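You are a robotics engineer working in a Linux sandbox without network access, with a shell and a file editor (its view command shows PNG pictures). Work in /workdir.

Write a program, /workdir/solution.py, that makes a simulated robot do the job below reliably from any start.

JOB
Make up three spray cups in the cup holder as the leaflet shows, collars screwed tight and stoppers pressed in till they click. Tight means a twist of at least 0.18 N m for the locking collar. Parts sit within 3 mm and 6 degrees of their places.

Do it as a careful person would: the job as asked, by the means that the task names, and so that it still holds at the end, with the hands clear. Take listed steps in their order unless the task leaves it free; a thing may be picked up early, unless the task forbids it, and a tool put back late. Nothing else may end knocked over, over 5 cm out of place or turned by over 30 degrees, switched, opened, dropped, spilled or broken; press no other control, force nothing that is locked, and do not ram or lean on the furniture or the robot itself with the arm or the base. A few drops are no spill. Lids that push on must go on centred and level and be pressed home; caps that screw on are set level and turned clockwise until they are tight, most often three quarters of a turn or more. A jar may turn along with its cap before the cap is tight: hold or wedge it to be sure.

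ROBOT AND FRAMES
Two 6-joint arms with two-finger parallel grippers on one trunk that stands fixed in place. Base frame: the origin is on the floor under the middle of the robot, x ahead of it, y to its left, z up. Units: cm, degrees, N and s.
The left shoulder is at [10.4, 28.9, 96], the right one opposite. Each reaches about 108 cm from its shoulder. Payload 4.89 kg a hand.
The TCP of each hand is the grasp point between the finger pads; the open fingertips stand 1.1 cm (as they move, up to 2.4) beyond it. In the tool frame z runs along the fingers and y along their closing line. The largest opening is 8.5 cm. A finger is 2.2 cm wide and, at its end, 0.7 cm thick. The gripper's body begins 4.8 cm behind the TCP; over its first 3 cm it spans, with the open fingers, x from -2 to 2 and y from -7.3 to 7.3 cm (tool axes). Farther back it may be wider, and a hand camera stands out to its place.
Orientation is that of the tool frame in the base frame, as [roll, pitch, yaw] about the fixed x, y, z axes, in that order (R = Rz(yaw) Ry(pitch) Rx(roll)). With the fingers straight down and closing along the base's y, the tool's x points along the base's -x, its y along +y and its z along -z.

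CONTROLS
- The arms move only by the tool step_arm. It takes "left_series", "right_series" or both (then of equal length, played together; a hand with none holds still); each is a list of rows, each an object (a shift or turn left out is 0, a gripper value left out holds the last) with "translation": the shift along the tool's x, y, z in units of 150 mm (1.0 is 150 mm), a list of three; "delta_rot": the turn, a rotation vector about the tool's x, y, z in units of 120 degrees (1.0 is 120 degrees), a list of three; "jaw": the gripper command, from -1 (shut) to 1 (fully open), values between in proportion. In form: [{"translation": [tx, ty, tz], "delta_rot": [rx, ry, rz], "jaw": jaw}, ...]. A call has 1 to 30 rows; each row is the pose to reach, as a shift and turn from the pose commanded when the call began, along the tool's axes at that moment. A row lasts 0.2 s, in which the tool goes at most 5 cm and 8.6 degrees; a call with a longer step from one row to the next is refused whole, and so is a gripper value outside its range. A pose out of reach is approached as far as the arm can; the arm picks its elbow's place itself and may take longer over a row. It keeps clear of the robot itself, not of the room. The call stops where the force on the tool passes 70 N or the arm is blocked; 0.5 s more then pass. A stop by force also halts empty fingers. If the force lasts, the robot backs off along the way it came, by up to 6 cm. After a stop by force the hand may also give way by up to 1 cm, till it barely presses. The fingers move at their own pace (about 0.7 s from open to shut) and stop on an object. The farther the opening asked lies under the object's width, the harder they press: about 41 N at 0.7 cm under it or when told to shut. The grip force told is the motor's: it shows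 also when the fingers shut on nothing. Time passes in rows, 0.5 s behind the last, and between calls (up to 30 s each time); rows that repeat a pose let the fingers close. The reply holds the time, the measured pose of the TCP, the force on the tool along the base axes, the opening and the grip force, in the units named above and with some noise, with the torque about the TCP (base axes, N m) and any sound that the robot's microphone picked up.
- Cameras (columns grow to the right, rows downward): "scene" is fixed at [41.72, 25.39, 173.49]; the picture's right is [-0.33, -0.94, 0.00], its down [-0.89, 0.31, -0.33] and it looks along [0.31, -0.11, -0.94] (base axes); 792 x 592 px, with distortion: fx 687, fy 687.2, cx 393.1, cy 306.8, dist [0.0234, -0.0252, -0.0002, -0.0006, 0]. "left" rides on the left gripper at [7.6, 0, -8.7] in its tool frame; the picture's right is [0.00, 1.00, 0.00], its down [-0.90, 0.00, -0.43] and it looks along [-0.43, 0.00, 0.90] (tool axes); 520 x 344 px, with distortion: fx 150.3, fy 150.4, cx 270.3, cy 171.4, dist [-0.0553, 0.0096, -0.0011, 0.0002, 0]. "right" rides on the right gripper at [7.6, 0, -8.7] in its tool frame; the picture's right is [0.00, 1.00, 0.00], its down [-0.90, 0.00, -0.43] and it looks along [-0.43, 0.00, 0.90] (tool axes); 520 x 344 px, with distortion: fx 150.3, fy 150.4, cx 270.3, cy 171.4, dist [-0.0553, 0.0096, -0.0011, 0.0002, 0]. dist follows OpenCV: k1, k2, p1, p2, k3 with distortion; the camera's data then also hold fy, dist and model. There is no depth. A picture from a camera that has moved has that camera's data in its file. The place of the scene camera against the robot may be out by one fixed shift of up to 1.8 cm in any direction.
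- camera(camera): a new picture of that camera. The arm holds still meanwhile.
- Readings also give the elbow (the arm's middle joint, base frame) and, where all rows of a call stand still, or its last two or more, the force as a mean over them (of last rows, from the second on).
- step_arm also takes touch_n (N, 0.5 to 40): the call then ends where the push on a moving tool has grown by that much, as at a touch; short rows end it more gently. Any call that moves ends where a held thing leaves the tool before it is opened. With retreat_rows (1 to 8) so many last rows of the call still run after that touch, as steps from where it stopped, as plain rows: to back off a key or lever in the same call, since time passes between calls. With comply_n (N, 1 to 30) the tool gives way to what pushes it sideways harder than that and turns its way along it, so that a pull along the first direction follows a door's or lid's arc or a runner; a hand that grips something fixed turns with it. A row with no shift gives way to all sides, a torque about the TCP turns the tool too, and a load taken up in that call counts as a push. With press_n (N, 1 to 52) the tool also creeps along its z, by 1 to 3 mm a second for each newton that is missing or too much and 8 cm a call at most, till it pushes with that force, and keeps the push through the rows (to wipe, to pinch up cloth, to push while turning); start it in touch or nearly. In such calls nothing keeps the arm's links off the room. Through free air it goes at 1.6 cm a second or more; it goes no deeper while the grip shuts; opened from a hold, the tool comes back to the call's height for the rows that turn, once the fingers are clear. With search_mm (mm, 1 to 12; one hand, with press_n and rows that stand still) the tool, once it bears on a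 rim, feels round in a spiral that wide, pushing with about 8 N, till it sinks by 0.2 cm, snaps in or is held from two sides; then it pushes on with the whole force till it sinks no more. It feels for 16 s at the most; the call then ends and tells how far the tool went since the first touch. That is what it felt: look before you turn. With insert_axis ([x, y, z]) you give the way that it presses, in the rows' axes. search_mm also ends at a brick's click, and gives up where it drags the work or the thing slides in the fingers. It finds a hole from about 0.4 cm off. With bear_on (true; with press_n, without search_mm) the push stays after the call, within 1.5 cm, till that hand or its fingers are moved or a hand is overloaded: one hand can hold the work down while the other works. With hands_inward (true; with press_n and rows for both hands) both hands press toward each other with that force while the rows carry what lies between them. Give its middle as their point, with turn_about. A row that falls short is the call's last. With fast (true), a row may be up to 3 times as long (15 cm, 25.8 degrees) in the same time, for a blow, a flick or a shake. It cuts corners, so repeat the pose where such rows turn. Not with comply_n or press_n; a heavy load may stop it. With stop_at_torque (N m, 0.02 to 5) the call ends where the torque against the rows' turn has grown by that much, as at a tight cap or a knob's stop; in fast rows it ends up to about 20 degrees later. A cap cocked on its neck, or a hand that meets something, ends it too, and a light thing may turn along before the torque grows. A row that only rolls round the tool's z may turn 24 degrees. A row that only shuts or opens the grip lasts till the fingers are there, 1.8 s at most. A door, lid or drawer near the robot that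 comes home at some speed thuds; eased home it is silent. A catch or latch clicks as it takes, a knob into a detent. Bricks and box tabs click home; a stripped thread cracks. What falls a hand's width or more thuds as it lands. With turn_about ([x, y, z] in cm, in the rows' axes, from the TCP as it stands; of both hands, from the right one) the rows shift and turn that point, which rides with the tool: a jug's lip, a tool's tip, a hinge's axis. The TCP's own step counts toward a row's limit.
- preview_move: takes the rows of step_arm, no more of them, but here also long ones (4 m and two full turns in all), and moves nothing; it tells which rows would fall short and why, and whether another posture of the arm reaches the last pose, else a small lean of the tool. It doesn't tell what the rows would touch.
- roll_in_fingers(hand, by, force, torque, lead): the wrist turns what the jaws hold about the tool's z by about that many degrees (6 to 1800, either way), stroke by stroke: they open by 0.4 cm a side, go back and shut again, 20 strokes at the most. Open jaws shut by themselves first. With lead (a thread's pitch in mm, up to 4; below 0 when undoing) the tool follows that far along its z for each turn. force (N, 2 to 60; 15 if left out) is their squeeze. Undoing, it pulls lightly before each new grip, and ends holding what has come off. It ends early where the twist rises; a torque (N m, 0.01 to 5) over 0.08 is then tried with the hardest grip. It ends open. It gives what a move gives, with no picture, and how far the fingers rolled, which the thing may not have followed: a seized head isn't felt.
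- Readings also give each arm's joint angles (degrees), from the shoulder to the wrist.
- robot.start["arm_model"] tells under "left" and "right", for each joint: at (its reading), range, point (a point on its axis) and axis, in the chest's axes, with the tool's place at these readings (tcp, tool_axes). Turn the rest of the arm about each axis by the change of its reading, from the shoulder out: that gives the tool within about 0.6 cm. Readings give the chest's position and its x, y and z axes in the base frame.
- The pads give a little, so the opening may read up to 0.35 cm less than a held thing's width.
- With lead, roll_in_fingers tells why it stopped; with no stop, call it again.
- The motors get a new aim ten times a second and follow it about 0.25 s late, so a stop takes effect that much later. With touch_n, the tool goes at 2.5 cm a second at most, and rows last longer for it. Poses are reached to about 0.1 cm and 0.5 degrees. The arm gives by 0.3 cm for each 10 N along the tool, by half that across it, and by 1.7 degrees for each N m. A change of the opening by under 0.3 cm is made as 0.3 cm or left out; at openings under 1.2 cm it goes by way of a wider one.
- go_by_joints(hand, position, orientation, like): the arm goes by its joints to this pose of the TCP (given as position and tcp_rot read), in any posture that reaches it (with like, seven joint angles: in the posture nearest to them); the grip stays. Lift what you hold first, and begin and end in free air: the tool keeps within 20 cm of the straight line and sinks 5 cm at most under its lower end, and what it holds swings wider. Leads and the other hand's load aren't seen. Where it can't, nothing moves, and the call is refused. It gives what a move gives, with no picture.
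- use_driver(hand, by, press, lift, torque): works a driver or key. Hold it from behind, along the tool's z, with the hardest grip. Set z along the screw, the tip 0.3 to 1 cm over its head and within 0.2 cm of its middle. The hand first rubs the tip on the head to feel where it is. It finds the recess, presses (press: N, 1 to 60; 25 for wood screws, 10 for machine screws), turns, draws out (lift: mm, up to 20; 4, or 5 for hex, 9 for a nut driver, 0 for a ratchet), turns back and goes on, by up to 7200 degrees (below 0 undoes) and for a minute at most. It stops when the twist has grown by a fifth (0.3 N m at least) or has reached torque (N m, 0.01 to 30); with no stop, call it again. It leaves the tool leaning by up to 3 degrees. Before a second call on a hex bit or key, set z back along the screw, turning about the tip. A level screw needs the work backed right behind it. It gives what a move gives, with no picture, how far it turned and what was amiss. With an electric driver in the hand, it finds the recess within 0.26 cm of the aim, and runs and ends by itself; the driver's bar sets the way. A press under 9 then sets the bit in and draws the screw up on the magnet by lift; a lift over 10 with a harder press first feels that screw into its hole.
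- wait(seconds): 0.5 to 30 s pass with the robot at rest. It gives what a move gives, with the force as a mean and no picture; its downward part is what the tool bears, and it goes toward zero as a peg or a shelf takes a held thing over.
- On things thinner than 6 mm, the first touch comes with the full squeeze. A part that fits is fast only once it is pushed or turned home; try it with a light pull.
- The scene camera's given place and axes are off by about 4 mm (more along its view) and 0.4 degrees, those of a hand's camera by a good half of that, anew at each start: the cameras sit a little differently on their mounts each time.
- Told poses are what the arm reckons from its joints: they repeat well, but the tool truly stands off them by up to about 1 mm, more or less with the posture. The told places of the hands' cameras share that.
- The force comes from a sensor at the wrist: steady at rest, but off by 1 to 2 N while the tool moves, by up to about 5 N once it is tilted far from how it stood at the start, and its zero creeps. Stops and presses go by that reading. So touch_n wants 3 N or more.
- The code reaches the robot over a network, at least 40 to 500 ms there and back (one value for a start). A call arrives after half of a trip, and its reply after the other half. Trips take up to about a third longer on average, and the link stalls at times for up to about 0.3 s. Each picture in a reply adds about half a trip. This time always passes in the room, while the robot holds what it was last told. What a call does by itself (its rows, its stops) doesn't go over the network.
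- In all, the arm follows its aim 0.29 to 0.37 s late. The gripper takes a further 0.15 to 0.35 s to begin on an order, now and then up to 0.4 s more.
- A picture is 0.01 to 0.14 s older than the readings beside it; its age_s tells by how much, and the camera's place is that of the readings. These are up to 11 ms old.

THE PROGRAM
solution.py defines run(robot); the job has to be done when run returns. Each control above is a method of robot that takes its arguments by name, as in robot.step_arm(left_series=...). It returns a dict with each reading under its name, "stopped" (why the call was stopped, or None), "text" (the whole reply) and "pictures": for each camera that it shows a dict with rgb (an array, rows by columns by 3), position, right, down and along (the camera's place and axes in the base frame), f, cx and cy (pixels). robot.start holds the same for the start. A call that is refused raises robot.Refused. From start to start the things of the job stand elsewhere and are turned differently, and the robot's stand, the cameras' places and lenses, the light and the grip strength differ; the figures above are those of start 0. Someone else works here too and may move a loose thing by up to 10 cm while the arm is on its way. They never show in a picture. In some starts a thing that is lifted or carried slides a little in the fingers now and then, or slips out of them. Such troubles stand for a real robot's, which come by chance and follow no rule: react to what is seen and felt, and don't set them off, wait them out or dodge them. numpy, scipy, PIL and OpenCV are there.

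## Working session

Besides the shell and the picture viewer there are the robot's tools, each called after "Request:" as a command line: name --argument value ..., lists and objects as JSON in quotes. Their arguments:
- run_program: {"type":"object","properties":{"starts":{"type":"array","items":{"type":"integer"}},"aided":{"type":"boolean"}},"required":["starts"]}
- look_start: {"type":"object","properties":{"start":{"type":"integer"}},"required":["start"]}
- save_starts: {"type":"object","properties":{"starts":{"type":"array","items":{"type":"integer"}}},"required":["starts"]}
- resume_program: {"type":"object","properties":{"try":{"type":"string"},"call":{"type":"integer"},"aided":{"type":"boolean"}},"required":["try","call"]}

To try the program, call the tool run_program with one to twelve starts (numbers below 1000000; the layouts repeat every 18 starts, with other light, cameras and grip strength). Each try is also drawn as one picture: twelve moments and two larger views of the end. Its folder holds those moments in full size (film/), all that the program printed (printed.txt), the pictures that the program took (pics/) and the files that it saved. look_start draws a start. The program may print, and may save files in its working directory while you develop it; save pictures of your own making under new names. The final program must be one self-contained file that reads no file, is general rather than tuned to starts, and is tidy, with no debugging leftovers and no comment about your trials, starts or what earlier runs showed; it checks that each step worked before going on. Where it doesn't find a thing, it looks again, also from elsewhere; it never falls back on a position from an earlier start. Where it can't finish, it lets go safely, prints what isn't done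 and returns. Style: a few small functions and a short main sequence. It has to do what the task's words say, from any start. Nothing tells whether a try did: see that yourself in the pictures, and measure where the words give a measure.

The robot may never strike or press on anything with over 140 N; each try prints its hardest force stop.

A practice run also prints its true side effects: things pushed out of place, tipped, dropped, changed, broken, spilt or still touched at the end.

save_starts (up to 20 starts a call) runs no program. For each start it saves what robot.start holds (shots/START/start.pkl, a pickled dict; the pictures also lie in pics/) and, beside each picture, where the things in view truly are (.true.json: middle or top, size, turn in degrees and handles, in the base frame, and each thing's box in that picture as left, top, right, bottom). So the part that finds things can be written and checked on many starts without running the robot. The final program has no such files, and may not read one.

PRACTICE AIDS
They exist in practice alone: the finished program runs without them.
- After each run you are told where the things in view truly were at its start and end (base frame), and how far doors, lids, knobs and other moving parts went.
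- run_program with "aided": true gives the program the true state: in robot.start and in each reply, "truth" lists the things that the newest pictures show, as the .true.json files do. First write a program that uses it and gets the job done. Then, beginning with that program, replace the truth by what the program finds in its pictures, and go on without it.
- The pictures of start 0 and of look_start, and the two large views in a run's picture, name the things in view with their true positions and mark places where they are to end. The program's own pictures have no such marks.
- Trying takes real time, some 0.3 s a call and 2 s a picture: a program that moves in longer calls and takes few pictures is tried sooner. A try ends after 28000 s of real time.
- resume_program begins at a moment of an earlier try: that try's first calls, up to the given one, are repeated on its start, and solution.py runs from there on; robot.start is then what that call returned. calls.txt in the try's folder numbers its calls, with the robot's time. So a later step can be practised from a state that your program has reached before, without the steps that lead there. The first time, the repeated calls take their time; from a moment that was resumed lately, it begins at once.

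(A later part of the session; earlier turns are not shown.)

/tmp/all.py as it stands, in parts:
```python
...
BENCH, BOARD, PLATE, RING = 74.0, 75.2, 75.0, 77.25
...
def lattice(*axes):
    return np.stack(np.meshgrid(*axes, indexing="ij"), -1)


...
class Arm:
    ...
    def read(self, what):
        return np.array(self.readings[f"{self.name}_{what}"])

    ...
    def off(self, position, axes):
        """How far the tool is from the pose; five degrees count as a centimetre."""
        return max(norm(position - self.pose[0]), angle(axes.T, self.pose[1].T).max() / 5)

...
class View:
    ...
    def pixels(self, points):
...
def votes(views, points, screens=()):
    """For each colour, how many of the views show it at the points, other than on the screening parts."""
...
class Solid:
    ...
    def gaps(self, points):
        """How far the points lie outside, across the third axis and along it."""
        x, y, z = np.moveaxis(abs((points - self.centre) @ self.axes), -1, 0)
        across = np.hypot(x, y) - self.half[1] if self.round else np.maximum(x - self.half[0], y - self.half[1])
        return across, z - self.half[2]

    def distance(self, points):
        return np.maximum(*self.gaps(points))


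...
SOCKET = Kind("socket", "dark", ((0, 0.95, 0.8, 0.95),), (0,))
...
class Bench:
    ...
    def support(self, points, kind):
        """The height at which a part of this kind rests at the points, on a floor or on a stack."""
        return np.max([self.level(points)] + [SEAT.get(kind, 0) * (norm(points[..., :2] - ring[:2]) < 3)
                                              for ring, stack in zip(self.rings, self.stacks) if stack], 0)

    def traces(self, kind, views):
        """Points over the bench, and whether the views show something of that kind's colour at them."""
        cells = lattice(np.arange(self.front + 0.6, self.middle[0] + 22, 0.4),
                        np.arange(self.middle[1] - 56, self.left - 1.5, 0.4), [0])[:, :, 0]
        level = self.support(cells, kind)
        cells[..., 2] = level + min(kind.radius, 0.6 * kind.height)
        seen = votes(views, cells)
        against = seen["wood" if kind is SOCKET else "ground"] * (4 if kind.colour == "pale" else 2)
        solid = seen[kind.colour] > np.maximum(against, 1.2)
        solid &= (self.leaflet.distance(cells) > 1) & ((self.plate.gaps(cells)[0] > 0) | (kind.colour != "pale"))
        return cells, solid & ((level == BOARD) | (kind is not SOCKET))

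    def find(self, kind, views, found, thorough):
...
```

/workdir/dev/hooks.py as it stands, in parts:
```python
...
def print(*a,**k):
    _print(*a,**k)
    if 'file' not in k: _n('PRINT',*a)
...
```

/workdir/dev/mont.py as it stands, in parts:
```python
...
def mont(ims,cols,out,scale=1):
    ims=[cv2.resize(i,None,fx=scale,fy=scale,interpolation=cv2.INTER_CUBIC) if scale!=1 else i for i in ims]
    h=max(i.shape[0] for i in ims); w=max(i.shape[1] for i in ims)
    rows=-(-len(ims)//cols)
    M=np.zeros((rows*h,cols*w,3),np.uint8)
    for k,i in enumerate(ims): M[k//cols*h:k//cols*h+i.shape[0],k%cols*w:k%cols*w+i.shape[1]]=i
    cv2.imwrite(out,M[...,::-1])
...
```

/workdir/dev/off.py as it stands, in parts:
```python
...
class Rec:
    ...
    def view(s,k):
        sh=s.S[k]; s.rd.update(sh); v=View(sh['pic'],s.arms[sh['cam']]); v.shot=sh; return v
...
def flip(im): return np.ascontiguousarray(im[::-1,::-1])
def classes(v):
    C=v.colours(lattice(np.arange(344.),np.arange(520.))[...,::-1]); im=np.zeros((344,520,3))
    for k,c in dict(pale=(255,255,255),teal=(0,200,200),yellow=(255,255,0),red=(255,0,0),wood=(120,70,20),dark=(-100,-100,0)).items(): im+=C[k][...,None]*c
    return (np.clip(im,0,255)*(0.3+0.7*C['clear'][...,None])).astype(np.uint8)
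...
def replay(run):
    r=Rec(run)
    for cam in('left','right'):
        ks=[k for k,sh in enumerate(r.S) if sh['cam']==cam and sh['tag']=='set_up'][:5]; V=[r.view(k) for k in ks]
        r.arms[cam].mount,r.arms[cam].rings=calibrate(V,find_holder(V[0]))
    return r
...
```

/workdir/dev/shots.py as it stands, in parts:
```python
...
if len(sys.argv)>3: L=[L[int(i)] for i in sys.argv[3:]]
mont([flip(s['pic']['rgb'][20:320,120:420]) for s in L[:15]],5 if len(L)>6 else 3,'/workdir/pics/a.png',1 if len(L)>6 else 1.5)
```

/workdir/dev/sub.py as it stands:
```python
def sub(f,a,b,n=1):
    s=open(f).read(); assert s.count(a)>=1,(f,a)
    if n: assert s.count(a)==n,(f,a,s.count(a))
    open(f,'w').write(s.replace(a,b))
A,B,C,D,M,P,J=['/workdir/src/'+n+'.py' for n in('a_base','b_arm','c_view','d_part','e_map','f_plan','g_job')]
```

```bash
cd /workdir && cat src/f_plan.py src/g_job.py
```

```text
# ---------------------------------------------------------------- grips and ways

@dataclass(frozen=True)
class Grip:
    """A hold on a part: the fingers' lean from its axis, how far their tips reach past the axis and at what
    height, the width between the pads, the hand's turn about the fingers, and how much it is to be avoided."""
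    lean: float
    past: float
    height: float
    width: float
    twist: float = 0
    cost: float = 0

    def poses(self, part):
        """The tool's positions and axes for this hold, from all round the part."""
        around = frame(part.axis) @ turn(np.outer(np.arange(0, 360, 10), UP))
        axes = around @ turn([0, -self.lean, 0]) @ DOWN @ turn([0, 0, self.twist])
        return part.foot + around @ [self.past, 0, self.height] - tip_length(self.width) * axes[..., 2], axes


def from_above(width, *rows):
    """Holds from which a part can be set upright; the steeper the better."""
    return [Grip(lean, past, height, width, twist, lean / 30) for lean, past, height in rows for twist in (0, 180)]


def from_aside(depth, *rows, twist=0):
    """Holds for a part that lies, in which the pads' corners reach so deep past its axis."""
    return [Grip(lean, depth - 1.1 * abs(np.cos(np.radians(lean))), height, width, twist + flip, cost)
            for lean, height, width, cost in rows for flip in (0, 180)]


GRIPS = {
    CUP: from_above(5, (0, 0, 6), (15, 0, 6.1), (30, 0.2, 6.2), (45, 0.4, 6.2), (55, 0.6, 6.3))
    + from_aside(1.3, (70, 3.5, 4.75, 0.3), (87, 3.8, 4.75, 0), (105, 4.5, 4.75, 0.3), (120, 4.5, 4.75, 0.5), (135, 1.5, 4.5, 0.5))
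    + from_aside(-0.5, (90, 3.6, 7.2, 4), twist=90),
    LINER: from_above(5, (0, 0, 6), (15, 0, 6), (30, 0.2, 6), (45, 0.4, 6), (55, 0.6, 6.1))
    + from_aside(1.2, (70, 3.5, 4.1, 0.3), (84, 3.8, 4.1, 0), (105, 4.5, 4.1, 0.3), (120, 4.5, 4.1, 0.5), (135, 1.5, 3.9, 0.5))
    + from_aside(-0.3, (90, 3.4, 7.2, 4), twist=90),
    LID: from_above(1.7, (0, 0, 2.6), (15, 0, 2.7), (30, 0.2, 2.85), (45, 0.35, 3.1)) + from_aside(1, (85, 1.2, 4.95, 0)),
    COLLAR: from_above(5.8, (0, 0, 0.4), (15, 0.1, 0.55), (30, 0.3, 0.8), (45, 0.5, 1.05), (180, 0, 1.15))
    + from_aside(1, (122, 0.5, 5.8, 0)),
    STOPPER: from_above(1.4, (0, 0, 1.45), (15, 0, 1.55), (30, -0.1, 1.65), (45, -0.2, 1.55))
    + from_aside(0.62, (99, 2.45, 1.4, 0), (99, 1.5, 1.75, 0.3), (99, 0.5, 1.75, 0.6), (75, 0.3, 1.75, 0.6), (120, 1.9, 1.75, 0.5),
                 (140, 1.6, 1.75, 0.5)) + from_aside(0.7, (99, 1.24, 2.5, 2), twist=90),
}
LAID = {CUP: (87.4, 0), LINER: (84.4, 0), LID: (0, 30), COLLAR: (0, 65, 180), STOPPER: (99,)}
SLACK, BACK, UNSURE = 0.9, 5.0, 30


def hand_shape(opening, load=None):
    """Balls (middles in the tool frame, radii) that stand for the hand and for what it carries."""
    boxes = finger_boxes(opening) + [((6.3, 9.9), (-1.8, 1.8), (-11.6, -8)), ((-6, -3.7), (-2, 2), (-12, -8))]
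    balls = [[0, 0, z, 4.5] for z in (-12.5, -15, -18, -21)]
    for box in boxes:
        behind = tip_length(opening) - box[2][1]
        step, margin = (0.55, 0) if behind < 0.1 else (1.2, 0.1) if behind < 1 else (2, 0.4)
        balls += lattice(*(np.linspace(a, b, round((b - a) / step) + 1) for a, b in box), [margin]).reshape(-1, 4).tolist()
    for height, radius in np.reshape(load.kind.slices, (-1, 2)) if load else ():
        rim = load.foot + (radius * heading(np.arange(0, 360, 30)) + height * UP) @ frame(load.axis).T
        balls += np.pad(rim, ((0, 0), (0, 1))).tolist()
    return np.array(balls)


def clearance(arm, positions, axes, shape, solids):
    """For each pose, the least gap between the solids and the hand or wrist."""
    end, link = arm.wrist(positions, axes[..., 2])
    centre = positions - 24.2 * axes[..., 2]
    points = np.concatenate([positions[:, None] + shape[:, :3] @ axes.transpose(0, 2, 1),
                             np.stack([centre, centre - 10 * link, end], 1)], 1)
    radii = np.r_[shape[:, 3], 6, 6, 6]
    near = [solid for solid in solids if solid.distance(positions).min() < 25 or solid.distance(end).min() < 12]
    return np.min([(solid.distance(points) - radii).min(1) for solid in near], 0, initial=20)


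def ways(bench, arms, part, grips, without=()):
    """For each arm and grip that can hold the part as it stands: the cost and the tool's pose of the best way."""
    solids, best = bench.solids([part, *without]), {}
    for arm, grip in itertools.product(arms, grips):
        positions, axes = grip.poses(part)
        free = arm.reaches(positions, axes) & arm.reaches(positions + 8 * UP, axes)
        free &= arm.reaches(positions - BACK * axes[..., 2], axes) & (abs(axes[:, 2, 1]) < 0.5)
        if not free.any() or (part.foot[1] - bench.middle[1]) * arm.side < -14:
            continue
        positions, axes = positions[free], axes[free]
        shape = hand_shape(grip.width + SLACK) + [0, 0, tip_length(grip.width) - tip_length(grip.width + SLACK), 0]
        gap = clearance(arm, positions, axes, shape, solids)
        costs = (grip.cost + angle(axes[..., 2], -UP) / 60 + 2 * abs(axes[:, 2, 1]) + abs(arm.roll(positions, axes)) / 300
                 + ramp(arm.stretch(positions, axes[..., 2]), 72, 80) + 2 * ramp(gap, 0.5, 0) + 0.5 * ramp(gap, 2.5, 0))
        costs[(gap < 0.05) | (clearance(arm, positions, axes, shape, bench.floors) < 0.08)
              | (clearance(arm, positions - BACK * axes[..., 2], axes, shape, [bench.wall]) < 1)] = np.inf
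        if costs.min() < np.inf:
            best[arm, grip] = costs.min(), (positions[costs.argmin()], axes[costs.argmin()])
    return best


@dataclass
class Move:
    """A way to carry a part to a goal, with the tool's poses at both ends."""
    cost: float
    arm: Arm
    grip: Grip
    part: Part
    goal: Part
    start: tuple
    end: tuple


def moves(part, starts, goal, ends):
    return [Move(starts[key][0] + ends[key][0], *key, part, goal, starts[key][1], ends[key][1]) for key in starts if key in ends]


def free_spots(bench, part, near):
    """Level places with room round them where the part can be laid down, the nearest first and well apart."""
    spots = lattice(np.arange(bench.front + 8, bench.middle[0] + 6, 2), bench.middle[1] + np.arange(-40, 41, 2), [0]).reshape(-1, 3)
    spots[:, 2] = bench.level(spots)
    level = np.ptp(bench.level(spots[:, None] + 4.5 * heading(np.arange(0, 360, 30))), axis=1) == 0
    room = np.min([solid.distance(spots + 0.5 * UP) for solid in bench.solids([part])], 0)
    spots = spots[level & (room > part.kind.height / 2 + 2.5) & (spots[:, 2] != PLATE)]
    while len(spots):
        spot = spots[norm(spots - near).argmin()]
        spots = spots[norm(spots - spot) > 7]
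        yield spot


def plan(bench, arms, seat):
    """The moves that take a loose part to the seat or, failing that, to a place from which it can go there.
    A part that lies on the holder is cleared away first."""
    parts, grips = [part for part in bench.loose if part.kind is seat.kind], GRIPS[seat.kind]
    strays = [part for part in parts if bench.plate.gaps(part.centre)[0] < 0]
    ends = ways(bench, arms, seat, grips, bench.stack_at(seat) + strays)
    options = [move for part in parts if not strays
               for move in moves(part, ways(bench, arms, part, {grip for _, grip in ends}), seat, ends)]
    for part in () if options else strays or parts:
        starts = ways(bench, arms, part, grips)
        useful = {grip for _, grip in [*starts, *ends]}
        for spot in itertools.islice(free_spots(bench, part, seat.foot - [11, 0, 0]), 8 if starts else 0):
            for goal in poses(part.kind, spot, spot[2], LAID[part.kind]):
                between = ways(bench, arms, goal, useful, [part])
                onward = min([move.cost for move in moves(goal, between, seat, ends)],
                             default=UNSURE if norm(goal.centre - part.centre) > 4 else np.inf)
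                options += [replace(move, cost=move.cost + onward) for move in moves(part, starts, goal, between)]
            if any(move.cost < UNSURE for move in options):
                break
    options = [move for move in options if move.cost < np.inf]
    if not options:
        raise Trouble(f"no way to bring a {seat.kind.name} to the holder")
    return options


def detour(bench, arm, end):
    """The poses that lead a load along the front of the holder instead of across it."""
    way = arm.path(arm.pose, end, 1.5)
    places = np.array([arm.load.moved(*pose).centre for pose in way])
    across = np.flatnonzero((bench.plate.gaps(places)[0] < 2) & (norm(places[:, :2] - places[-1, :2]) > 4))
    for i in across[[0, -1]] if len(across) and np.ptp(places[across, 1]) > 3 else ():
        position = way[i][0] + [bench.middle[0] - 7.5 - places[i, 0], 0, 0]
        yield position, arm.axes_at(position, way[i][1][:, 2], arm.roll(*way[i]))


def route(bench, arm, end, opening):
    """The poses at which a clear way to the end pose bends: it rises, goes across above the parts and comes down."""
    shape = hand_shape(opening, arm.load)
    solids = bench.solids() + [Solid(np.zeros(3), [300, 300, 82.4], np.eye(3))]
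    corners = [arm.pose, *(detour(bench, arm, end) if arm.load else ()), end]
    for height in np.arange(84, 112, 1.5):
        bends = [arm.drawn_in(np.maximum(position, [-np.inf, -np.inf, height]), axes) for position, axes in corners]
        positions, axes = map(np.array, zip(bends[0], *(pose for leg in zip(bends, bends[1:]) for pose in arm.path(*leg, 1.5))))
        if clearance(arm, positions, axes, shape, solids).min() > 0.8:
            return bends
    raise Trouble(f"no clear way for the {arm.name} arm")


# ---------------------------------------------------------------- the job

# What shows from above on a stack of 0 to 5 parts: the height, the bright and dark radii, and the least contrast.
MARKS = [(RING, RING_RADII, 0.55), (82.2, (2.42, 2.2, 2.68), 0.08), (82.3, (2.25, 1.9, 2.65), 0.46),
         *[(85.2, (0.63, 0.41), 0.2)] * 2, (86.9,)]
ABOVE = Grip(0, -7.6, 3.5, 6, 180), Grip(20, -3.7, 3.5, 6, 180, 0.3)
SWEEPS = ((-6, 19), (-6, 38), (5, 38), (5, 19)), ((-14, 30), (-1, 41), (1, 28), (2, 6), (-12, 4))
NUDGES = np.array([[0, 0, 0], *0.18 * heading(np.array([0, 180, 60, 240, 120, 300])), [0.42, 0, 0], [-0.42, 0, 0]])
TIGHT = 0.3


class Job:
    """The steps of the job, done with both arms."""

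    def __init__(self, robot):
        readings = dict(robot.start)
        self.arms = [Arm(robot, name, readings) for name in ("left", "right")]
        self.bench, self.setbacks, self.dice = None, 0, np.random.default_rng(0)

    def other(self, arm):
        return self.arms[arm is self.arms[0]]

    def go(self, arm, position, axes, opening=None):
        """Takes the hand to the pose through free air."""
        bends = route(self.bench, arm, (position, axes), max(opening or 0, arm.opening)) if self.bench else ()
        for pose in *bends, (position, axes):
            if arm.off(*pose) > 0.25 or (opening is not None and abs(opening - arm.opening) > 0.3):
                sinks = pose[0][2] < min(arm.pose[0][2] - 1, 90)
                stopped = arm.move(*pose, opening, **({"touch_n": 15} if sinks else {}))
                if stopped or (arm.load and not arm.holds):
                    raise Trouble(stopped or "the part slipped out")
        if arm.off(position, axes) > 0.6:
            raise Trouble(f"the {arm.name} arm fell short")

    def park(self, arm):
        """Takes the hand out of the other's way."""
        self.go(arm, arm.rings[1] * [1, 1, 0] + [-10, 38 * arm.side, 98], DOWN)

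    def sweep(self, arm, offsets):
        """Views of the arm's side of the bench."""
        views = []
        for x, y in offsets:
            self.go(arm, *arm.drawn_in(arm.rings[1] * [1, 1, 0] + [x, y * arm.side, 96], DOWN), 8.5)
            views.append(arm.look())
        self.park(arm)
        return views

    def calibrate(self, arm):
        """Finds the holder and calibrates the arm's camera on its rings; returns the first view."""
        for x, y in (75, 18), (62, 8), (82, 5):
            self.go(arm, *arm.drawn_in(np.array([x, y * arm.side, 106]), DOWN))
            views = [arm.look()]
            rings = find_holder(views[0])
            if rings is not None:
                break
        else:
            raise Trouble("the holder is not in sight")
        place = rings[1] * [1, 1, 0] + [-5, 3 * arm.side, 89]
        self.go(arm, place + 12 * UP, DOWN)
        self.go(arm, place, DOWN)
        for roll in -135, -45, 45, 135:
            arm.roll_to(roll)
            views.append(arm.look())
        arm.roll_to(0)
        arm.mount, arm.rings = calibrate(views, rings)
        self.go(arm, place + 7 * UP, DOWN)
        return views[0]

    def set_up(self):
        for arm in self.arms:
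            self.go(arm, np.array([65, 30 * arm.side, 106]), DOWN, 8.5)
        views = []
        for arm in self.arms:
            views += [self.calibrate(arm), *self.sweep(arm, SWEEPS[0])]
        self.bench = Bench(np.mean([arm.rings for arm in self.arms], 0), views)
        self.bench.find_parts(views)

    def survey(self):
        """Finds the loose parts anew; where one is missing, looks from more places."""
        views = []
        for offsets in SWEEPS:
            for arm in self.arms:
                self.park(self.other(arm))
                views += self.sweep(arm, offsets)
            self.bench.find_parts(views, thorough=offsets is SWEEPS[-1])
            if self.bench.complete:
                return

    def review(self, kind):
        """Takes note of parts, up to this kind, that have fallen into their places."""
        for index, stack in enumerate(self.bench.stacks):
            if len(stack) <= KINDS.index(kind):
                arm = self.turner(index)
                stack.append(self.bench.seat(index))
                try:
                    self.sight(arm, index)
                except Trouble:
                    stack.pop()

    def look_down(self, arm, point):
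        """A view of the point from straight above, if the hand can get there."""
        options = ways(self.bench, [arm], Part(CUP, point, UP), ABOVE)
        if options:
            self.go(arm, *min(options.values(), key=lambda way: way[0])[1], 7)
            return arm.look()

    def sight(self, arm, index):
        """The middle of the top of the stack, as the arm's camera sees it."""
        stack = self.bench.stacks[index]
        height, *mark = MARKS[len(stack)]
        expected = np.r_[arm.rings[index, :2], height]
        view = self.look_down(arm, expected)
        centre = view and (find_ring(view, expected, *mark) if mark else expected)
        if centre is None or norm(centre - expected) > 0.45 or (stack and coverage(stack[-1], view, stack[-1].kind.colour) < 0.7):
            raise Misplaced("the top of the stack is not as it should be")
        return centre[:2]

    def approach(self, move):
        """Brings the open hand near the part and looks again; tells whether the part lies as it was thought to."""
        bench, arm, part = self.bench, move.arm, move.part
        position, axes = move.start
        slanted = part.tilt > 20 or angle(axes[:, 2], -UP) > 20
        above = slanted and self.look_down(arm, part.centre + (part.centre[2] - part.lowest) * UP)
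        watched = [other for other in bench.loose if norm(other.centre - part.centre) < (0.1 if self.setbacks else 16)]
        if not (above and gone(watched, above)):
            self.go(arm, position - BACK * axes[:, 2], axes, min(move.grip.width + 2.5, 8.5))
        views = [view for view in (above, arm.look()) if view]
        if gone(watched, views[0]):
            raise Trouble("a part is no longer where it was")
        others = [other for other in bench.parts if other is not part]
        seen = identify(part.kind, part.centre, bench.support(part.centre, part.kind), [*views, *part.views][:4], others, part)
        same = norm(seen.centre - part.centre) < 0.6 and angle(seen.axis, part.axis) < 15
        part.foot, part.axis, part.views = seen.foot, seen.axis, seen.views
        return same

    def pick(self, move):
        arm, part, grip = move.arm, move.part, move.grip
        positions, axes = grip.poses(part)
        nearest = np.einsum("nij,ij->n", axes, move.start[1]).argmax()
        position, axes = positions[nearest], axes[nearest]
        arm.move(position - (BACK - 1) * axes[:, 2], axes, grip.width + SLACK)
        if arm.move(position, axes, pace=0.4, touch_n=6):
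            raise Trouble(f"the hand met something at the {part.kind.name}")
        arm.grip(grip.width - 0.8)
        if not arm.holds or abs(arm.opening + part.kind.give - grip.width) > (0.5 if part.kind is STOPPER else 0.3):
            raise Trouble(f"the {part.kind.name} is not in the fingers as it should be")
        self.bench.loose.remove(part)
        arm.load, arm.errand = part.within(*arm.pose), move
        arm.shift(2 * UP, pace=1)

    def lower(self, arm, goal, axes):
        """Lowers the load until it touches; tells how far above the goal it then is."""
        arm.move(*arm.over(goal, -0.25, axes), pace=0.15, touch_n=4)
        if not arm.holds:
            raise Trouble("the part slipped out")
        return arm.load.moved(*arm.pose).foot[2] - goal.foot[2]

    def release(self, arm):
        arm.grip(arm.errand.grip.width + SLACK)
        arm.load = None
        arm.shift(UP - BACK * arm.pose[1][:, 2], pace=2)

    def lay_down(self, arm, goal, axes):
        """Sets the load down on the bench, to be taken up again."""
        self.go(arm, *arm.over(goal, 2, axes))
        self.lower(arm, goal, axes)
        self.release(arm)
        self.bench.loose.append(identify(goal.kind, goal.centre, self.bench.level(goal.centre), [arm.look()], (), goal))

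    def insert(self, arm, goal, rise, axes):
        """Lowers the load into its seat from so high; where it bears on a rim, tries again a little to the side."""
        self.go(arm, *arm.over(goal, rise, axes))
        for nudge in NUDGES @ frame(unit(np.cross(axes[:, 1], UP)))[:, ::-1].T:
            aim = replace(goal, foot=goal.foot + nudge)
            arm.move(*arm.over(aim, rise, axes), pace=0.5)
            rise = self.lower(arm, aim, axes) + 0.7
            if rise < 1.15:
                return self.release(arm)
            arm.shift(0.7 * UP, pace=0.3)
        raise Trouble(f"the {goal.kind.name} does not go in")

    def bring(self, index):
        """Moves a loose part onto the stack, or nearer to that end."""
        bench, seat = self.bench, self.bench.seat(index)
        move = min(plan(bench, self.arms, seat), key=lambda move: move.cost + self.setbacks * self.dice.random())
        arm = move.arm
        self.park(self.other(arm))
        if move.goal is seat:
            seat.foot[:2] = self.sight(arm, index)
        if not self.approach(move):
            return
        self.pick(move)
        if move.goal is not seat:
            return self.lay_down(arm, move.goal, move.end[1])
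        drop = 1.25 + 1.1 * np.sin(np.radians(move.grip.lean)) if seat.kind is LINER else 0
        goal = replace(seat, foot=seat.foot + drop * UP)
        self.insert(arm, goal, bench.top(index) + 1.3 - goal.foot[2], move.end[1])
        bench.stacks[index].append(seat)
        if seat.kind in (CUP, LINER, LID):
            self.sight(arm, index)

    def install(self, kind, index):
        """Builds the stack up to a part of this kind; after a setback it looks again and goes on from what it finds."""
        self.setbacks, stack = 0, self.bench.stacks[index]
        finish = {COLLAR: self.screw, STOPPER: self.press}.get(kind, lambda index: None)
        while self.setbacks < 8:
            try:
                if self.setbacks:
                    self.let_go()
                    self.review(kind)
                    self.survey()
                for _ in range(6):
                    if len(stack) <= KINDS.index(kind):
                        self.bring(index)
                    if len(stack) > KINDS.index(kind):
                        return finish(index)
            except Trouble as trouble:
                print(f"{kind.name} {index + 1}: {trouble}")
                screwed_on = kind is STOPPER and stack[-1].kind is COLLAR
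                if isinstance(trouble, Misplaced) and stack and not screwed_on:
                    stack.pop()
            self.setbacks += 1
        raise Trouble(f"{kind.name} {index + 1} could not be put in place")

    def let_go(self):
        """Puts back what a hand still carries, opens the hands and backs them off."""
        for arm in self.arms:
            if arm.load and arm.holds:
                self.lay_down(arm, arm.errand.part, arm.errand.start[1])
            arm.load = None
            if arm.opening < 7:
                arm.grip(arm.opening + 1.2)
            if arm.pose[0][2] < 88:
                arm.shift(-4 * arm.pose[1][:, 2], touch_n=15)

    def turner(self, index):
        """The arm that comes straight down on the stack with most ease; the other is sent out of its way."""
        arm = min(self.arms, key=lambda arm: arm.stretch(arm.rings[index] + 10 * UP, -UP))
        self.park(self.other(arm))
        return arm

    def turn_collar(self, arm, place, roll, work):
        """Grips the collar with the last joint at that angle, does the work, lets go and gives the work's result."""
        arm.roll_to(roll)
        if arm.move(place, arm.axes_at(place, -UP, roll), pace=0.5, touch_n=8):
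            raise Misplaced("the hand met something at the collar")
        arm.grip(0)
        if not 5.5 < arm.opening < 6.1:
            raise Misplaced("the collar is not on its cup")
        result = work()
        arm.grip(7)
        arm.move(place + 2.6 * UP, arm.axes_at(place, -UP, arm.roll(*arm.pose)))
        return result

    def tighten(self, arm, degrees):
        """Turns until the collar resists, then a little further; tells whether the twist was enough."""
        rest = arm.read("moment")[2]
        if arm.spin(degrees, 2, stop_at_torque=0.25):
            for _ in range(4):
                arm.spin(2.5, 1)
                if abs(arm.read("moment")[2] - rest) > TIGHT:
                    return True
        return False

    def screw(self, index):
        """Runs the collar down with one hand, then tightens it while the other holds the cup."""
        arm = self.turner(index)
        helper = self.other(arm)
        place = np.r_[self.sight(arm, index), 84.05]
        self.go(arm, place + 2.6 * UP, arm.axes_at(place, -UP, 0), 7)
        for degrees in 325, 160:
            self.turn_collar(arm, place, -165, lambda: arm.spin(degrees, 14, press_n=13, stop_at_torque=0.3))
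        bearing = -10 * helper.side
        far = arm.roll(place, turn((bearing + 180) * UP) @ DOWN)
        first, last = max(((max(far + k - 35, -168), min(far + k + 35, 168)) for k in (-360, 0, 360)), key=np.diff)
        arm.roll_to(first)
        axes = turn(bearing * UP) @ turn([0, -58, 0]) @ DOWN
        hold = place + helper.rings[index] - arm.rings[index] - 5.35 * UP + 0.3 * heading(bearing) - 2.2 * axes[:, 2]
        self.go(helper, hold - 12 * axes[:, 2], axes, 6.2)
        if helper.move(hold - 5.5 * axes[:, 2], axes) or helper.move(hold, axes, pace=0.5, touch_n=8):
            raise Trouble("the hand met something at the cup")
        helper.grip(0)
        tight = any(self.turn_collar(arm, place, first, lambda: self.tighten(arm, min(last - first - 10, 58))) for _ in range(16))
        helper.grip(6.2)
        helper.shift(-12 * axes[:, 2], pace=2)
        self.park(helper)
        if not tight:
            raise Trouble("the collar does not get tight")

    def clicked(self):
        """Whether a click has been heard for each stopper that is in a spout."""
        return sum(arm.snaps for arm in self.arms) >= sum(len(stack) == len(KINDS) for stack in self.bench.stacks)

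    def press(self, index):
        """Presses the stopper with the shut fingertips until it clicks."""
        arm = self.turner(index)
        place = np.r_[self.bench.stacks[index][-1].foot[:2], 89.35]
        self.go(arm, place + 1.5 * UP, arm.axes_at(place, -UP, 0), 0)
        touched = arm.shift(-2.1 * UP, pace=0.2, touch_n=4)
        for force in 25, 34, 44:
            if touched and not self.clicked():
                arm.step([{}] * 8, press_n=force)
        arm.shift(5 * UP)
        if not self.clicked():
            raise Misplaced("the stopper did not click")


def run(robot):
    job = Job(robot)
    try:
        job.set_up()
        for kind in KINDS:
            for index in (0, 1, 2) if kind in (CUP, LINER) else (2, 1, 0):
                job.install(kind, index)
    except (Trouble, robot.Refused) as trouble:
        print("Not finished:", trouble)
    with contextlib.suppress(Trouble, robot.Refused):
        job.let_go()
        for arm in job.arms if job.bench else ():
            job.park(arm)
```

```bash
cd /workdir && ls dev runs | head -150 && cat dev/mk.sh dev/hooks.py dev/off.py dev/det.py dev/acc2.py dev/sub.py
```

```text
dev:
acc.py
acc2.py
benches.py
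cam.py
cases.py
data.py
det.py
e1.py
e2.py
e3.py
e4.py
e5.py
e6.py
e7.py
e8.py
gone.py
hooks.py
lib0.py
marks.py
mk.sh
mont.py
off.py
old_arm.py
plans.py
rebuild.py
rundet.sh
runplans.sh
shots.py
stress.py
sub.py
t1.py
white.pkl
white.py
wrap.py

runs:
002_start1
003_start0
004_start0
005_start0
006_start0
007_start0
008_start0
009_start0
010_start0
011_start0
012_start0
013_start0
014_start0
015_start0
016_start18
016_start19
016_start20
017_start21
017_start22
017_start23
017_start24
017_start25
017_start26
017_start27
017_start28
017_start29
017_start30
017_start31
017_start32
018_start18
018_start19
018_start22
018_start27
019_start36
019_start39
019_start40
019_start42
019_start44
019_start46
019_start48
019_start49
020_start51
020_start52
020_start53
020_start56
020_start58
020_start59
020_start60
020_start61
020_start62
020_start65
020_start66
020_start67
021_start100
021_start101
021_start102
021_start103
021_start104
021_start105
021_start106
021_start107
021_start108
021_start109
021_start110
021_start111
022_start100
022_start112
022_start113
022_start114
022_start115
022_start116
022_start117
022_start118
022_start119
022_start120
022_start121
022_start122
027_start119
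027_start22
027_start230
027_start234
027_start251
027_start265
027_start266
027_start270
027_start272
027_start7
cd /workdir; if [ -n "$1" ]; then (cat src/*.py dev/hooks.py; sed "s/_STRESS_/$1/" dev/stress.py; cat dev/wrap.py) > solution.py; else cat src/*.py dev/hooks.py dev/wrap.py > solution.py; fi
python -c "import ast;ast.parse(open('solution.py').read())"; cat src/*.py | wc -l


# ---- dev hooks
np.set_printoptions(precision=2,suppress=True,linewidth=200)
_NAMES={CUP:'outer cup',LINER:'cup liner',LID:'strainer lid',COLLAR:'locking collar',STOPPER:'spout stopper'}
def _t(p):
    c=[t for t in PROXY.truth or [] if t['name']==_NAMES[p.kind]]
    if not c: return '-'
    t=min(c,key=lambda t:norm(p.centre-t['centre'])); return f"err {p.centre-t['centre']} tilt {p.tilt:.0f}/{t['tilt']}"
def _hook(cls,name,before=None,after=None):
    f=getattr(cls,name) if cls else globals()[name]
    def g(*a,**k):
        old=PROXY.tag; PROXY.tag=name
        if before: before(*a,**k)
        try: r=f(*a,**k)
        finally: PROXY.tag=old
        if after: after(r,*a,**k)
        return r
    setattr(cls,name,g) if cls else globals().__setitem__(name,g)
def _n(*a): PROXY.note(f"t{PROXY.last['clock']:.0f} c{PROXY.n}",*a)
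def _pose(arm,p): return f"tilt {angle(p[1][:,2],-UP):.0f} roll {arm.roll(*p):.0f}"
def _plan(j,m): _n('PLAN',m.part.kind.name,m.part.centre,f'{m.part.tilt:.0f}',m.arm.name,'lean',m.grip.lean,'h',m.grip.height,'tw',m.grip.twist,f'cost {m.cost:.1f}','|',_pose(m.arm,m.start),'->',m.goal.centre,_pose(m.arm,m.end),'' if norm(j.bench.rings[:,:2]-m.goal.foot[:2]).min()<1 else 'STAGE')
_hook(Bench,'find_parts',after=lambda r,b,v,**k:_n('FOUND',' '.join(f"{k.name}:{sum(p.kind is k for p in b.loose)}" for k in KINDS),'sock',len(b.sockets),'minmatch',round(min([p.match for p in b.loose],default=0),2)))
def _ring(c,view,guess,radii=RING_RADII,least=0):
    PROXY.score=None if c is None else round(float(ring_scores(view,c[None],radii)[0][0]),2)
_hook(None,'find_ring',after=_ring)
_hook(Job,'sight',after=lambda c,j,arm,i:_n('sight',arm.name,i,len(j.bench.stacks[i]),c-arm.rings[i,:2],PROXY.score,_t(replace(j.bench.stacks[i][-1],foot=np.r_[c[:2],j.bench.stacks[i][-1].foot[2]])) if j.bench.stacks[i] else arm.rings[i]))
_hook(Job,'approach',before=_plan,after=lambda r,j,m:_n('approach',r,f'{m.part.match:.2f}',_t(m.part)))
_hook(Job,'pick',after=lambda r,j,m:_n('picked',round(m.arm.opening+m.part.kind.give-m.grip.width,2),m.arm.read('finger_force')))
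def _pre(j,a,*k):
    if PROXY.truth is not None: PROXY.camera(camera=a.name); _n('load',_t(a.load.moved(*a.pose)))
_hook(Job,'lower',before=_pre,after=lambda r,j,a,g,*k:_n('lowered short',np.round(r,2),'F',a.read('contact_force'),'BLOCKED' if r>.45 else ''))
_hook(Job,'tighten',after=lambda r,j,a,d:_n('tighten',r,a.read('moment')[2]))
_hook(Job,'screw',after=lambda r,j,i:_n('screwed'))
_hook(Job,'press',after=lambda r,j,i:_n('pressed'))
_hook(Job,'survey',before=lambda j:PROXY.seen.clear(),after=lambda r,j:_near(r,j)); _hook(Job,'set_up'); _hook(Job,'lay_down')
_print=print
def print(*a,**k):
    _print(*a,**k)
    if 'file' not in k: _n('PRINT',*a)
def _near(r,j):
    m=j.bench.middle*[1,1,0]
    for t in PROXY.seen.values():
        if t['name'] in _NAMES.values():
            known=[p for p in j.bench.parts if _NAMES.get(p.kind)==t['name'] and norm(p.centre-t['centre'])<.7]
            at=np.subtract(t['centre'],m)
            if not known: _n('UNSEEN',t['name'],at,t['tilt'])
            elif known[0] in j.bench.loose and abs(at[0])<7 and abs(at[1])<15: _n('STRAY',t['name'],at,_t2(known[0],t),f'{known[0].match:.2f}')
    for p in j.bench.loose:
        if PROXY.seen and not any(_NAMES[p.kind]==t['name'] and norm(p.centre-t['centre'])<.7 for t in PROXY.seen.values()): _n('GHOST',p.kind.name,p.centre-m,f'{p.tilt:.0f} {p.match:.2f}')
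def _t2(p,t): return f"err {p.centre-t['centre']} tilt {p.tilt:.0f}/{t['tilt']}"
_hook(Job,'review',before=lambda j,k:setattr(PROXY,'was',[len(s) for s in j.bench.stacks]),after=lambda r,j,k:PROXY.was!=[len(s) for s in j.bench.stacks] and _n('ADOPTED',PROXY.was,[len(s) for s in j.bench.stacks]))
# offline access to the program's code and to saved shots
import sys,glob,types,time,os; SRC=os.environ.get('SRC','src'); sys.path.insert(0,'/workdir/dev')
from data import *; from mont import mont
exec(compile(''.join(open(f).read() for f in sorted(glob.glob(f'/workdir/{SRC}/*.py'))),'/tmp/all.py','exec')); open('/tmp/all.py','w').write(''.join(open(f).read() for f in sorted(glob.glob(f'/workdir/{SRC}/*.py'))))
np.set_printoptions(precision=2,suppress=True,linewidth=200)
class Rec:
    def __init__(s,n):
        s.S=shots(n); s.st=start(n); s.rd=dict(s.st); rb=types.SimpleNamespace(start=s.st)
        if 'arm_model' not in s.st: s.st['arm_model']={'left':{'point':[[6,42,0]]},'right':{'point':[[6,-42,0]]}}
        s.arms={k:Arm(rb,k,s.rd) for k in('left','right')}
    def view(s,k):
        sh=s.S[k]; s.rd.update(sh); v=View(sh['pic'],s.arms[sh['cam']]); v.shot=sh; return v
    def views(s,cam,tag): return [s.view(k) for k,sh in enumerate(s.S) if sh['cam']==cam and sh['tag'].startswith(tag)]
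def flip(im): return np.ascontiguousarray(im[::-1,::-1])
def classes(v):
    C=v.colours(lattice(np.arange(344.),np.arange(520.))[...,::-1]); im=np.zeros((344,520,3))
    for k,c in dict(pale=(255,255,255),teal=(0,200,200),yellow=(255,255,0),red=(255,0,0),wood=(120,70,20),dark=(-100,-100,0)).items(): im+=C[k][...,None]*c
    return (np.clip(im,0,255)*(0.3+0.7*C['clear'][...,None])).astype(np.uint8)
NAMES={'outer cup':CUP,'cup liner':LINER,'strainer lid':LID,'locking collar':COLLAR,'spout stopper':STOPPER}
def truths(sh): return [t for t in sh['truth'] if t['name'] in NAMES]
def calibrated(n):
    r=Rec(n); hx,hy=r.S[-1]['holder']; r.rings=np.array([[hx,hy+d,RING] for d in(-8.8,0,8.8)])
    for cam in('left','right'): r.arms[cam].mount,r.arms[cam].rings=calibrate(r.views(cam,'first')+r.views(cam,'calib'),r.rings)
    return r
def draw(v,parts,scale=2,col=(255,0,255)):
    im=cv2.resize(v.lens['rgb'],None,fx=scale,fy=scale,interpolation=cv2.INTER_CUBIC)
    for p in parts:
        for u in v.pixels(p.outline(v.position)[0]): cv2.circle(im,tuple(((u+.5)*scale-.5).round().astype(int).tolist()),0 if scale<3 else 1,col,-1)
    return im
def crop(v,p,half=45,scale=5,parts=None):
    u=v.pixels(p.centre).round().astype(int); im=draw(v,parts if parts is not None else [p],scale)
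    im=np.pad(im,((half*scale,)*2,(half*scale,)*2,(0,0)))
    return flip(im[u[1]*scale:(u[1]+2*half)*scale,u[0]*scale:(u[0]+2*half)*scale])
def replay(run):
    r=Rec(run)
    for cam in('left','right'):
        ks=[k for k,sh in enumerate(r.S) if sh['cam']==cam and sh['tag']=='set_up'][:5]; V=[r.view(k) for k in ks]
        r.arms[cam].mount,r.arms[cam].rings=calibrate(V,find_holder(V[0]))
    return r
def pose_of(sh): return np.array(sh[sh['cam']+'_position']),Rotation.from_euler('xyz',sh[sh['cam']+'_tcp_rot'],degrees=True).as_matrix()
def state(run,call):
    """the bench as the last survey before that call saw it"""
    r=replay(run); A=[r.view(k) for k in range(18) if k not in (1,2,3,4,10,11,12,13)]
    b=Bench(np.mean([a.rings for a in r.arms.values()],0),A)
    ks=[k for k,sh in enumerate(r.S) if sh['n']<=call and sh['tag']=='survey']; last=[ks[-1]]
    for k in ks[-2::-1]:
        sh=r.S[last[0]]
        if sh['cam']=='left' and norm(np.subtract(sh['left_position'],b.middle)[:2]-[-6,19])<1: break
        last.insert(0,k)
    V=[r.view(k) for k in last]; T=list({(t['name'],*np.round(t['centre'])):t for v in V for t in truths(v.shot)}.values())
    done=open(f'/workdir/runs/{run}/log.txt').read().split(f'\n{r.S[last[0]]["n"]} camera')[0]
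    for i,ring in enumerate(b.rings):
        for kind in KINDS:
            z={CUP:78.6,LINER:78.9,LID:83.4,COLLAR:82.2,STOPPER:85.6}[kind]
            t=[t for t in T if NAMES[t['name']] is kind and norm(np.subtract(t['centre'],[*ring[:2],z])*[1,1,4])<.35]
            if t or any(NAMES[t['name']] in KINDS[KINDS.index(kind)+1:] and norm(np.subtract(t['centre'],ring)[:2])<.3 and t['tilt']<3 and kind.colour=='pale' for t in T): b.stacks[i].append(b.seat(i))
            else: break
    return r,b,V,T
def report(b,T):
    for p in b.loose:
        t=min(T,key=lambda t:norm(p.centre-t['centre'])); e=norm(p.centre-t['centre'])
        bad=e>.35 or NAMES[t["name"]] is not p.kind or abs(p.tilt-t['tilt'])>8
        if bad or p.match<.45: print('   ','FALSE' if e>2 else 'BAD' if bad else 'low',p.kind.name,(p.centre-b.middle*[1,1,0]).round(1),round(p.tilt),round(p.match,2),*(['|',t['name'],(p.centre-t['centre']).round(1),t['tilt']] if e<2 else []))
    for t in T:
        if not any(norm(p.centre-t['centre'])<1.5 and p.kind is NAMES[t['name']] for p in b.parts): print('    MISSED',t['name'],(t['centre']-b.middle*[1,1,0]).round(1),t['tilt'])
exec(open('/workdir/dev/off.py').read())
import resource
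for n in sys.argv[1:]:
    if '_' in n:
        r=replay(n); A=[r.view(k) for k in range(18) if k not in (1,2,3,4,10,11,12,13)]
    else:
        r=calibrated(int(n)); A=sum([r.views(c,'survey')+r.views(c,'first') for c in('left','right')],[])
    t1=time.time(); b=Bench(r.arms['left'].rings,A); t2=time.time()
    b.find_parts(A); P=b.loose; lf=b.leaflet; e=lf.centre-b.middle-lf.axes@[8,0,10]
    T=list({tuple(t['centre']):t for v in A for t in truths(v.shot)}.values()); E=[]
    print(n,'front',(b.front-b.middle[0]).round(1),'wall',(b.left-b.middle[1]).round(1),'leaf',e[0].round(1),(e[1]+np.array([-1,1])*lf.half[1]).round(1),'boards',[(np.array(d.half[:2])*2).round(1).tolist() for d in b.boards],'t',round(t2-t1,1),round(time.time()-t2,1),'sock',len(b.sockets),'MB',resource.getrusage(0).ru_maxrss//1024)
    for p in P:
        t=min(T,key=lambda t:norm(p.centre-t['centre'])); e=norm(p.centre-t['centre'])
        bad=e>.35 or NAMES[t["name"]] is not p.kind or abs(p.tilt-t['tilt'])>8
        if bad or p.match<.45: print('   ','FALSE' if e>2 else 'BAD' if bad else 'low',p.kind.name,p.centre.round(1),round(p.tilt),round(p.match,2),*(['|',t['name'],t['centre'],t['tilt']] if e<2 else []))
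    for t in T:
        if not any(norm(p.centre-t['centre'])<1.5 for p in P): print('    MISSED',t['name'],t['centre'],t['tilt'])
exec(open('/workdir/dev/off.py').read())
kind={k.name:k for k in KINDS}[sys.argv[1]]; E=[]
for d in sorted(glob.glob('runs/02[0-9]_start*')):
    run=d.split('/')[1]; r=replay(run)
    if 'truth' not in r.S[0]: continue
    A=[r.view(k) for k in range(18) if k not in (1,2,3,4,10,11,12,13)]
    for k,sh in enumerate(r.S):
        if sh['tag']!='approach' or (k+1<len(r.S) and r.S[k+1]['tag']=='approach'): continue
        p,ax=pose_of(sh); T=[t for t in truths(sh) if NAMES[t['name']] is kind and norm(p+6*ax[:,2]-t['centre'])<3.5]
        if not T: continue
        t=T[0]; c=np.array(t['centre']); V=[r.view(j) for j in (k-1,k) if r.S[j]['tag']=='approach']
        if any(norm(c-u['centre'])<.1 for u in truths(A[-1].shot)+truths(A[1].shot)):
            V+=sorted(A, key=lambda view: norm(view.position - c) + 50 * ~view.clear(view.pixels(c)))
        else: continue
        level=BOARD if c[2]>BOARD+min(kind.height/2,kind.radius)-.3 else BENCH
        q=identify(kind,c+[.2,.2,0],level,V[:4]); E.append([*(q.centre-c),q.tilt-t['tilt'],q.match])
        if norm(q.centre-c)>.25 or abs(q.tilt-t['tilt'])>5 or q.match<.5: print(run,sh['n'],np.array(E[-1]))
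E=np.array(E); print(SRC,len(E),'mean',E.mean(0),'sd',E.std(0),'median abs',np.median(abs(E),0))
def sub(f,a,b,n=1):
    s=open(f).read(); assert s.count(a)>=1,(f,a)
    if n: assert s.count(a)==n,(f,a,s.count(a))
    open(f,'w').write(s.replace(a,b))
A,B,C,D,M,P,J=['/workdir/src/'+n+'.py' for n in('a_base','b_arm','c_view','d_part','e_map','f_plan','g_job')]
```

```bash
cd /workdir && cp -r src src_v4 && cat dev/data.py dev/wrap.py dev/stress.py dev/rundet.sh && python dev/det.py 027_start272 027_start266
```

```text
import pickle,glob,cv2,numpy as np
def shots(run):
    d=glob.glob(f'/workdir/runs/{run}' if '_' in str(run) else f'/workdir/runs/01[67]_start{run}')[0]
    S=[]; f=open(d+'/shots.pkl','rb')
    while f.peek(1): S+=pickle.load(f)
    for s in S:
        if s['pic']['rgb'].ndim<3: s['pic']['rgb']=cv2.imdecode(s['pic']['rgb'],1)
    return S
def start(run):
    d=glob.glob(f'/workdir/runs/{run}' if '_' in str(run) else f'/workdir/runs/01[67]_start{run}')[0]
    return pickle.load(open(d+'/start.pkl','rb'))


# ---- dev wrapper
import pickle as _pk, time as _time, traceback as _tb
class _Proxy:
    def __init__(s,robot):
        s.r=robot; s.start=robot.start; s.Refused=robot.Refused; s.log=open('log.txt','w'); s.shots=open('shots.pkl','wb'); s.k=0; s.last=dict(robot.start); s.n=0; s.truth=robot.start.get('truth'); s.t0=_time.time(); s.tag=''; s.seen={}
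    def note(s,*a): print('#',*a,file=s.log,flush=True)
    def __getattr__(s,name):
        def f(**k):
            r=getattr(s.r,name)(**k); s.n+=1
            s.last.update({a:b for a,b in r.items() if a!='pictures'})
            if r.get('truth'): s.truth=r['truth']; s.seen.update({(t['name'],*np.round(t['centre'])):t for t in r['truth']} if name=='camera' else {})
            l=s.last
            if name=='camera':
                pic=dict(r['pictures'][k['camera']]); pic['rgb']=cv2.imencode('.png',pic['rgb'])[1]
                _pk.dump([dict({a:b for a,b in l.items() if a not in('pictures','text','arm_model')},pic=pic,cam=k['camera'],n=s.n,tag=s.tag)],s.shots); s.shots.flush(); s.k+=1
                print(s.n,'camera',k['camera'],'shot',s.k-1,file=s.log,flush=True)
            else:
                hs=[h for h in('left','right') if h+'_series' in k or k.get('hand')==h] or ['left','right']
                extra=[x[:110] for x in r['text'].split('\n') if not x.startswith(('left_','right_','chest','clock','left j','right j'))]
                for h in hs:
                    print(s.n,f"t{l['clock']} r{_time.time()-s.t0:.0f}",h[0].upper(),len(k.get(h+'_series',[])),{a:(np.round(b,2).tolist() if a=='insert_axis' else b) for a,b in k.items() if 'series' not in a} or '',l[h+'_position'],l[h+'_tcp_rot'],'F',l[h+'_contact_force'],'M',l[h+'_moment'],'o',l[h+'_opening'],l[h+'_finger_force'],*extra,file=s.log,flush=True)
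            return r
        return f
_run=run
def run(robot):
    global PROXY
    PROXY=_Proxy(robot)
    _pk.dump({a:b for a,b in robot.start.items() if a!='pictures'},open('start.pkl','wb'))
    _run(PROXY)
    import resource; PROXY.note('END MB',resource.getrusage(0).ru_maxrss//1024)


# ---- dev only: lets a load go now and then, to practise the recovery
STRESS=_STRESS_
_step=Arm.step; _S={'errand':None,'at':None,'rows':0}
_rng=np.random.default_rng()
def _stress_step(arm,rows,**o):
    if arm.load and arm.holds and PROXY.tag!='pick' and arm.errand is not None:
        if _S['errand'] is not arm.errand:
            _S['errand']=arm.errand
            toseat=arm.errand.goal.foot[2]==SEAT[arm.errand.goal.kind]
            _S['at']=_rng.choice([1.0,2.5,4,6,9,-1,-1]) if toseat and _rng.random()<STRESS else None
        if _S['at'] is not None:
            p,ax=arm.pose; goal=arm.errand.goal
            for k,row in enumerate(rows):
                q=p+ax@np.multiply(row.get('translation',[0,0,0]),15); a2=ax@turn(np.multiply(row.get('delta_rot',[0,0,0]),120))
                d=norm((arm.load.moved(q,a2).foot-goal.foot)[:2])
                if d<_S['at'] or (_S['at']<0 and 'touch_n' in o):
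                    k=max(k-1,0)
                    rows=[dict(r,jaw=min((arm.opening+1.2)/4.25-1,1)) if j>=k else r for j,r in enumerate(rows)]
                    _n('DROP',goal.kind.name,_S['at'],'row',k,'of',len(rows)); _S['at']=None
                    r=_step(arm,rows,**o); _step(arm,[{}]*3); return r
    return _step(arm,rows,**o)
Arm.step=_stress_step
cd /workdir; rm -f /tmp/looks.txt; (python dev/det.py 18 19 20 21 22 23 24 25 > /tmp/d1 2>&1 & python dev/det.py 26 27 28 29 30 31 32 > /tmp/d2 2>&1; wait); cat /tmp/d1 /tmp/d2 | cut -c1-200 | head -90
027_start272 front -22.5 wall 60.0 leaf 11.0 [-25.6  16.2] boards [[21.4, 25.0], [16.6, 24.3]] t 0.3 12.6 sock 5 MB 287
    MISSED cup liner [71.2, 24.5, 78.6] 0
    MISSED locking collar [66.3, -24.5, 76.0] 0
027_start266 front -23.0 wall 60.0 leaf 12.8 [-21.6  20.2] boards [[24.8, 21.6], [24.2, 17.2]] t 0.2 12.3 sock 4 MB 450
    MISSED cup liner [78.1, 18.9, 78.6] 0
```

```bash
cd /workdir && cat > /tmp/p1.py <<'E'
exec(open('/workdir/dev/sub.py').read())
sub(M,'''        cells = lattice(np.arange(self.front + 0.6, self.middle[0] + 22, 0.4),
                        np.arange(self.middle[1] - 56, self.left - 1.5, 0.4), [0])[:, :, 0]
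        level = self.support(cells, kind)
        cells[..., 2] = level + min(kind.radius, 0.6 * kind.height)
        seen = votes(views, cells)
        against = seen["wood" if kind is SOCKET else "ground"] * (4 if kind.colour == "pale" else 2)
        solid = seen[kind.colour] > np.maximum(against, 1.2)
        solid &= (self.leaflet.distance(cells) > 1) & ((self.plate.gaps(cells)[0] > 0) | (kind.colour != "pale"))
        return cells, solid & ((level == BOARD) | (kind is not SOCKET))
''','''        cells = lattice(np.arange(self.front + 0.6, self.middle[0] + 22, 0.4), np.arange(self.middle[1] - 56, self.left - 1.5, 0.4),
                        np.arange(min(kind.radius, 0.6 * kind.height), kind.height, 3))
        level = self.support(cells, kind)
        cells[..., 2] += level
        seen = votes(views, cells)
        against = seen["wood" if kind is SOCKET else "ground"] * (4 if kind.colour == "pale" else 2)
        solid = (seen[kind.colour] > np.maximum(against, 1.2)) & ((level == BOARD) | (kind is not SOCKET))
        solid &= (self.leaflet.distance(cells) > 1) & ((self.plate.gaps(cells)[0] > 0) | (kind.colour != "pale"))
        return np.where(solid[:, :, :1], cells[:, :, 0], cells[:, :, -1]), solid.any(2)
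''')
E
python /tmp/p1.py && python dev/det.py 027_start272 027_start266
cat > /tmp/v1.py <<'E'
exec(open('/workdir/dev/off.py').read())
r=replay('027_start272'); A=[r.view(k) for k in range(18) if k not in (1,2,3,4,10,11,12,13)]
V=A[5:]
ims=[]
for v in V[:4]:
    c=np.array([66.3,-24.5,76.0]); u=v.pixels(c).round().astype(int)
    for im in (v.lens['rgb'],classes(v)):
        im=np.pad(im,((70,70),(70,70),(0,0)))[u[1]:u[1]+140,u[0]:u[0]+140]
        ims.append(cv2.resize(flip(im),None,fx=3,fy=3,interpolation=cv2.INTER_NEAREST))
mont(ims,4,'pics/a.png')
print(r.arms['right'].bench_tone)
E
python /tmp/v1.py
```

```text
027_start272 front -22.5 wall 60.0 leaf 11.0 [-25.6  16.2] boards [[21.4, 25.0], [16.6, 24.3]] t 0.3 23.7 sock 5 MB 287
    MISSED locking collar [66.3, -24.5, 76.0] 0
027_start266 front -23.0 wall 60.0 leaf 12.8 [-21.6  20.2] boards [[24.8, 21.6], [24.2, 17.2]] t 0.2 22.7 sock 4 MB 451
    MISSED outer cup [66.9, 28.2, 78.8] 0
[-0.27  0.05  5.42]
```

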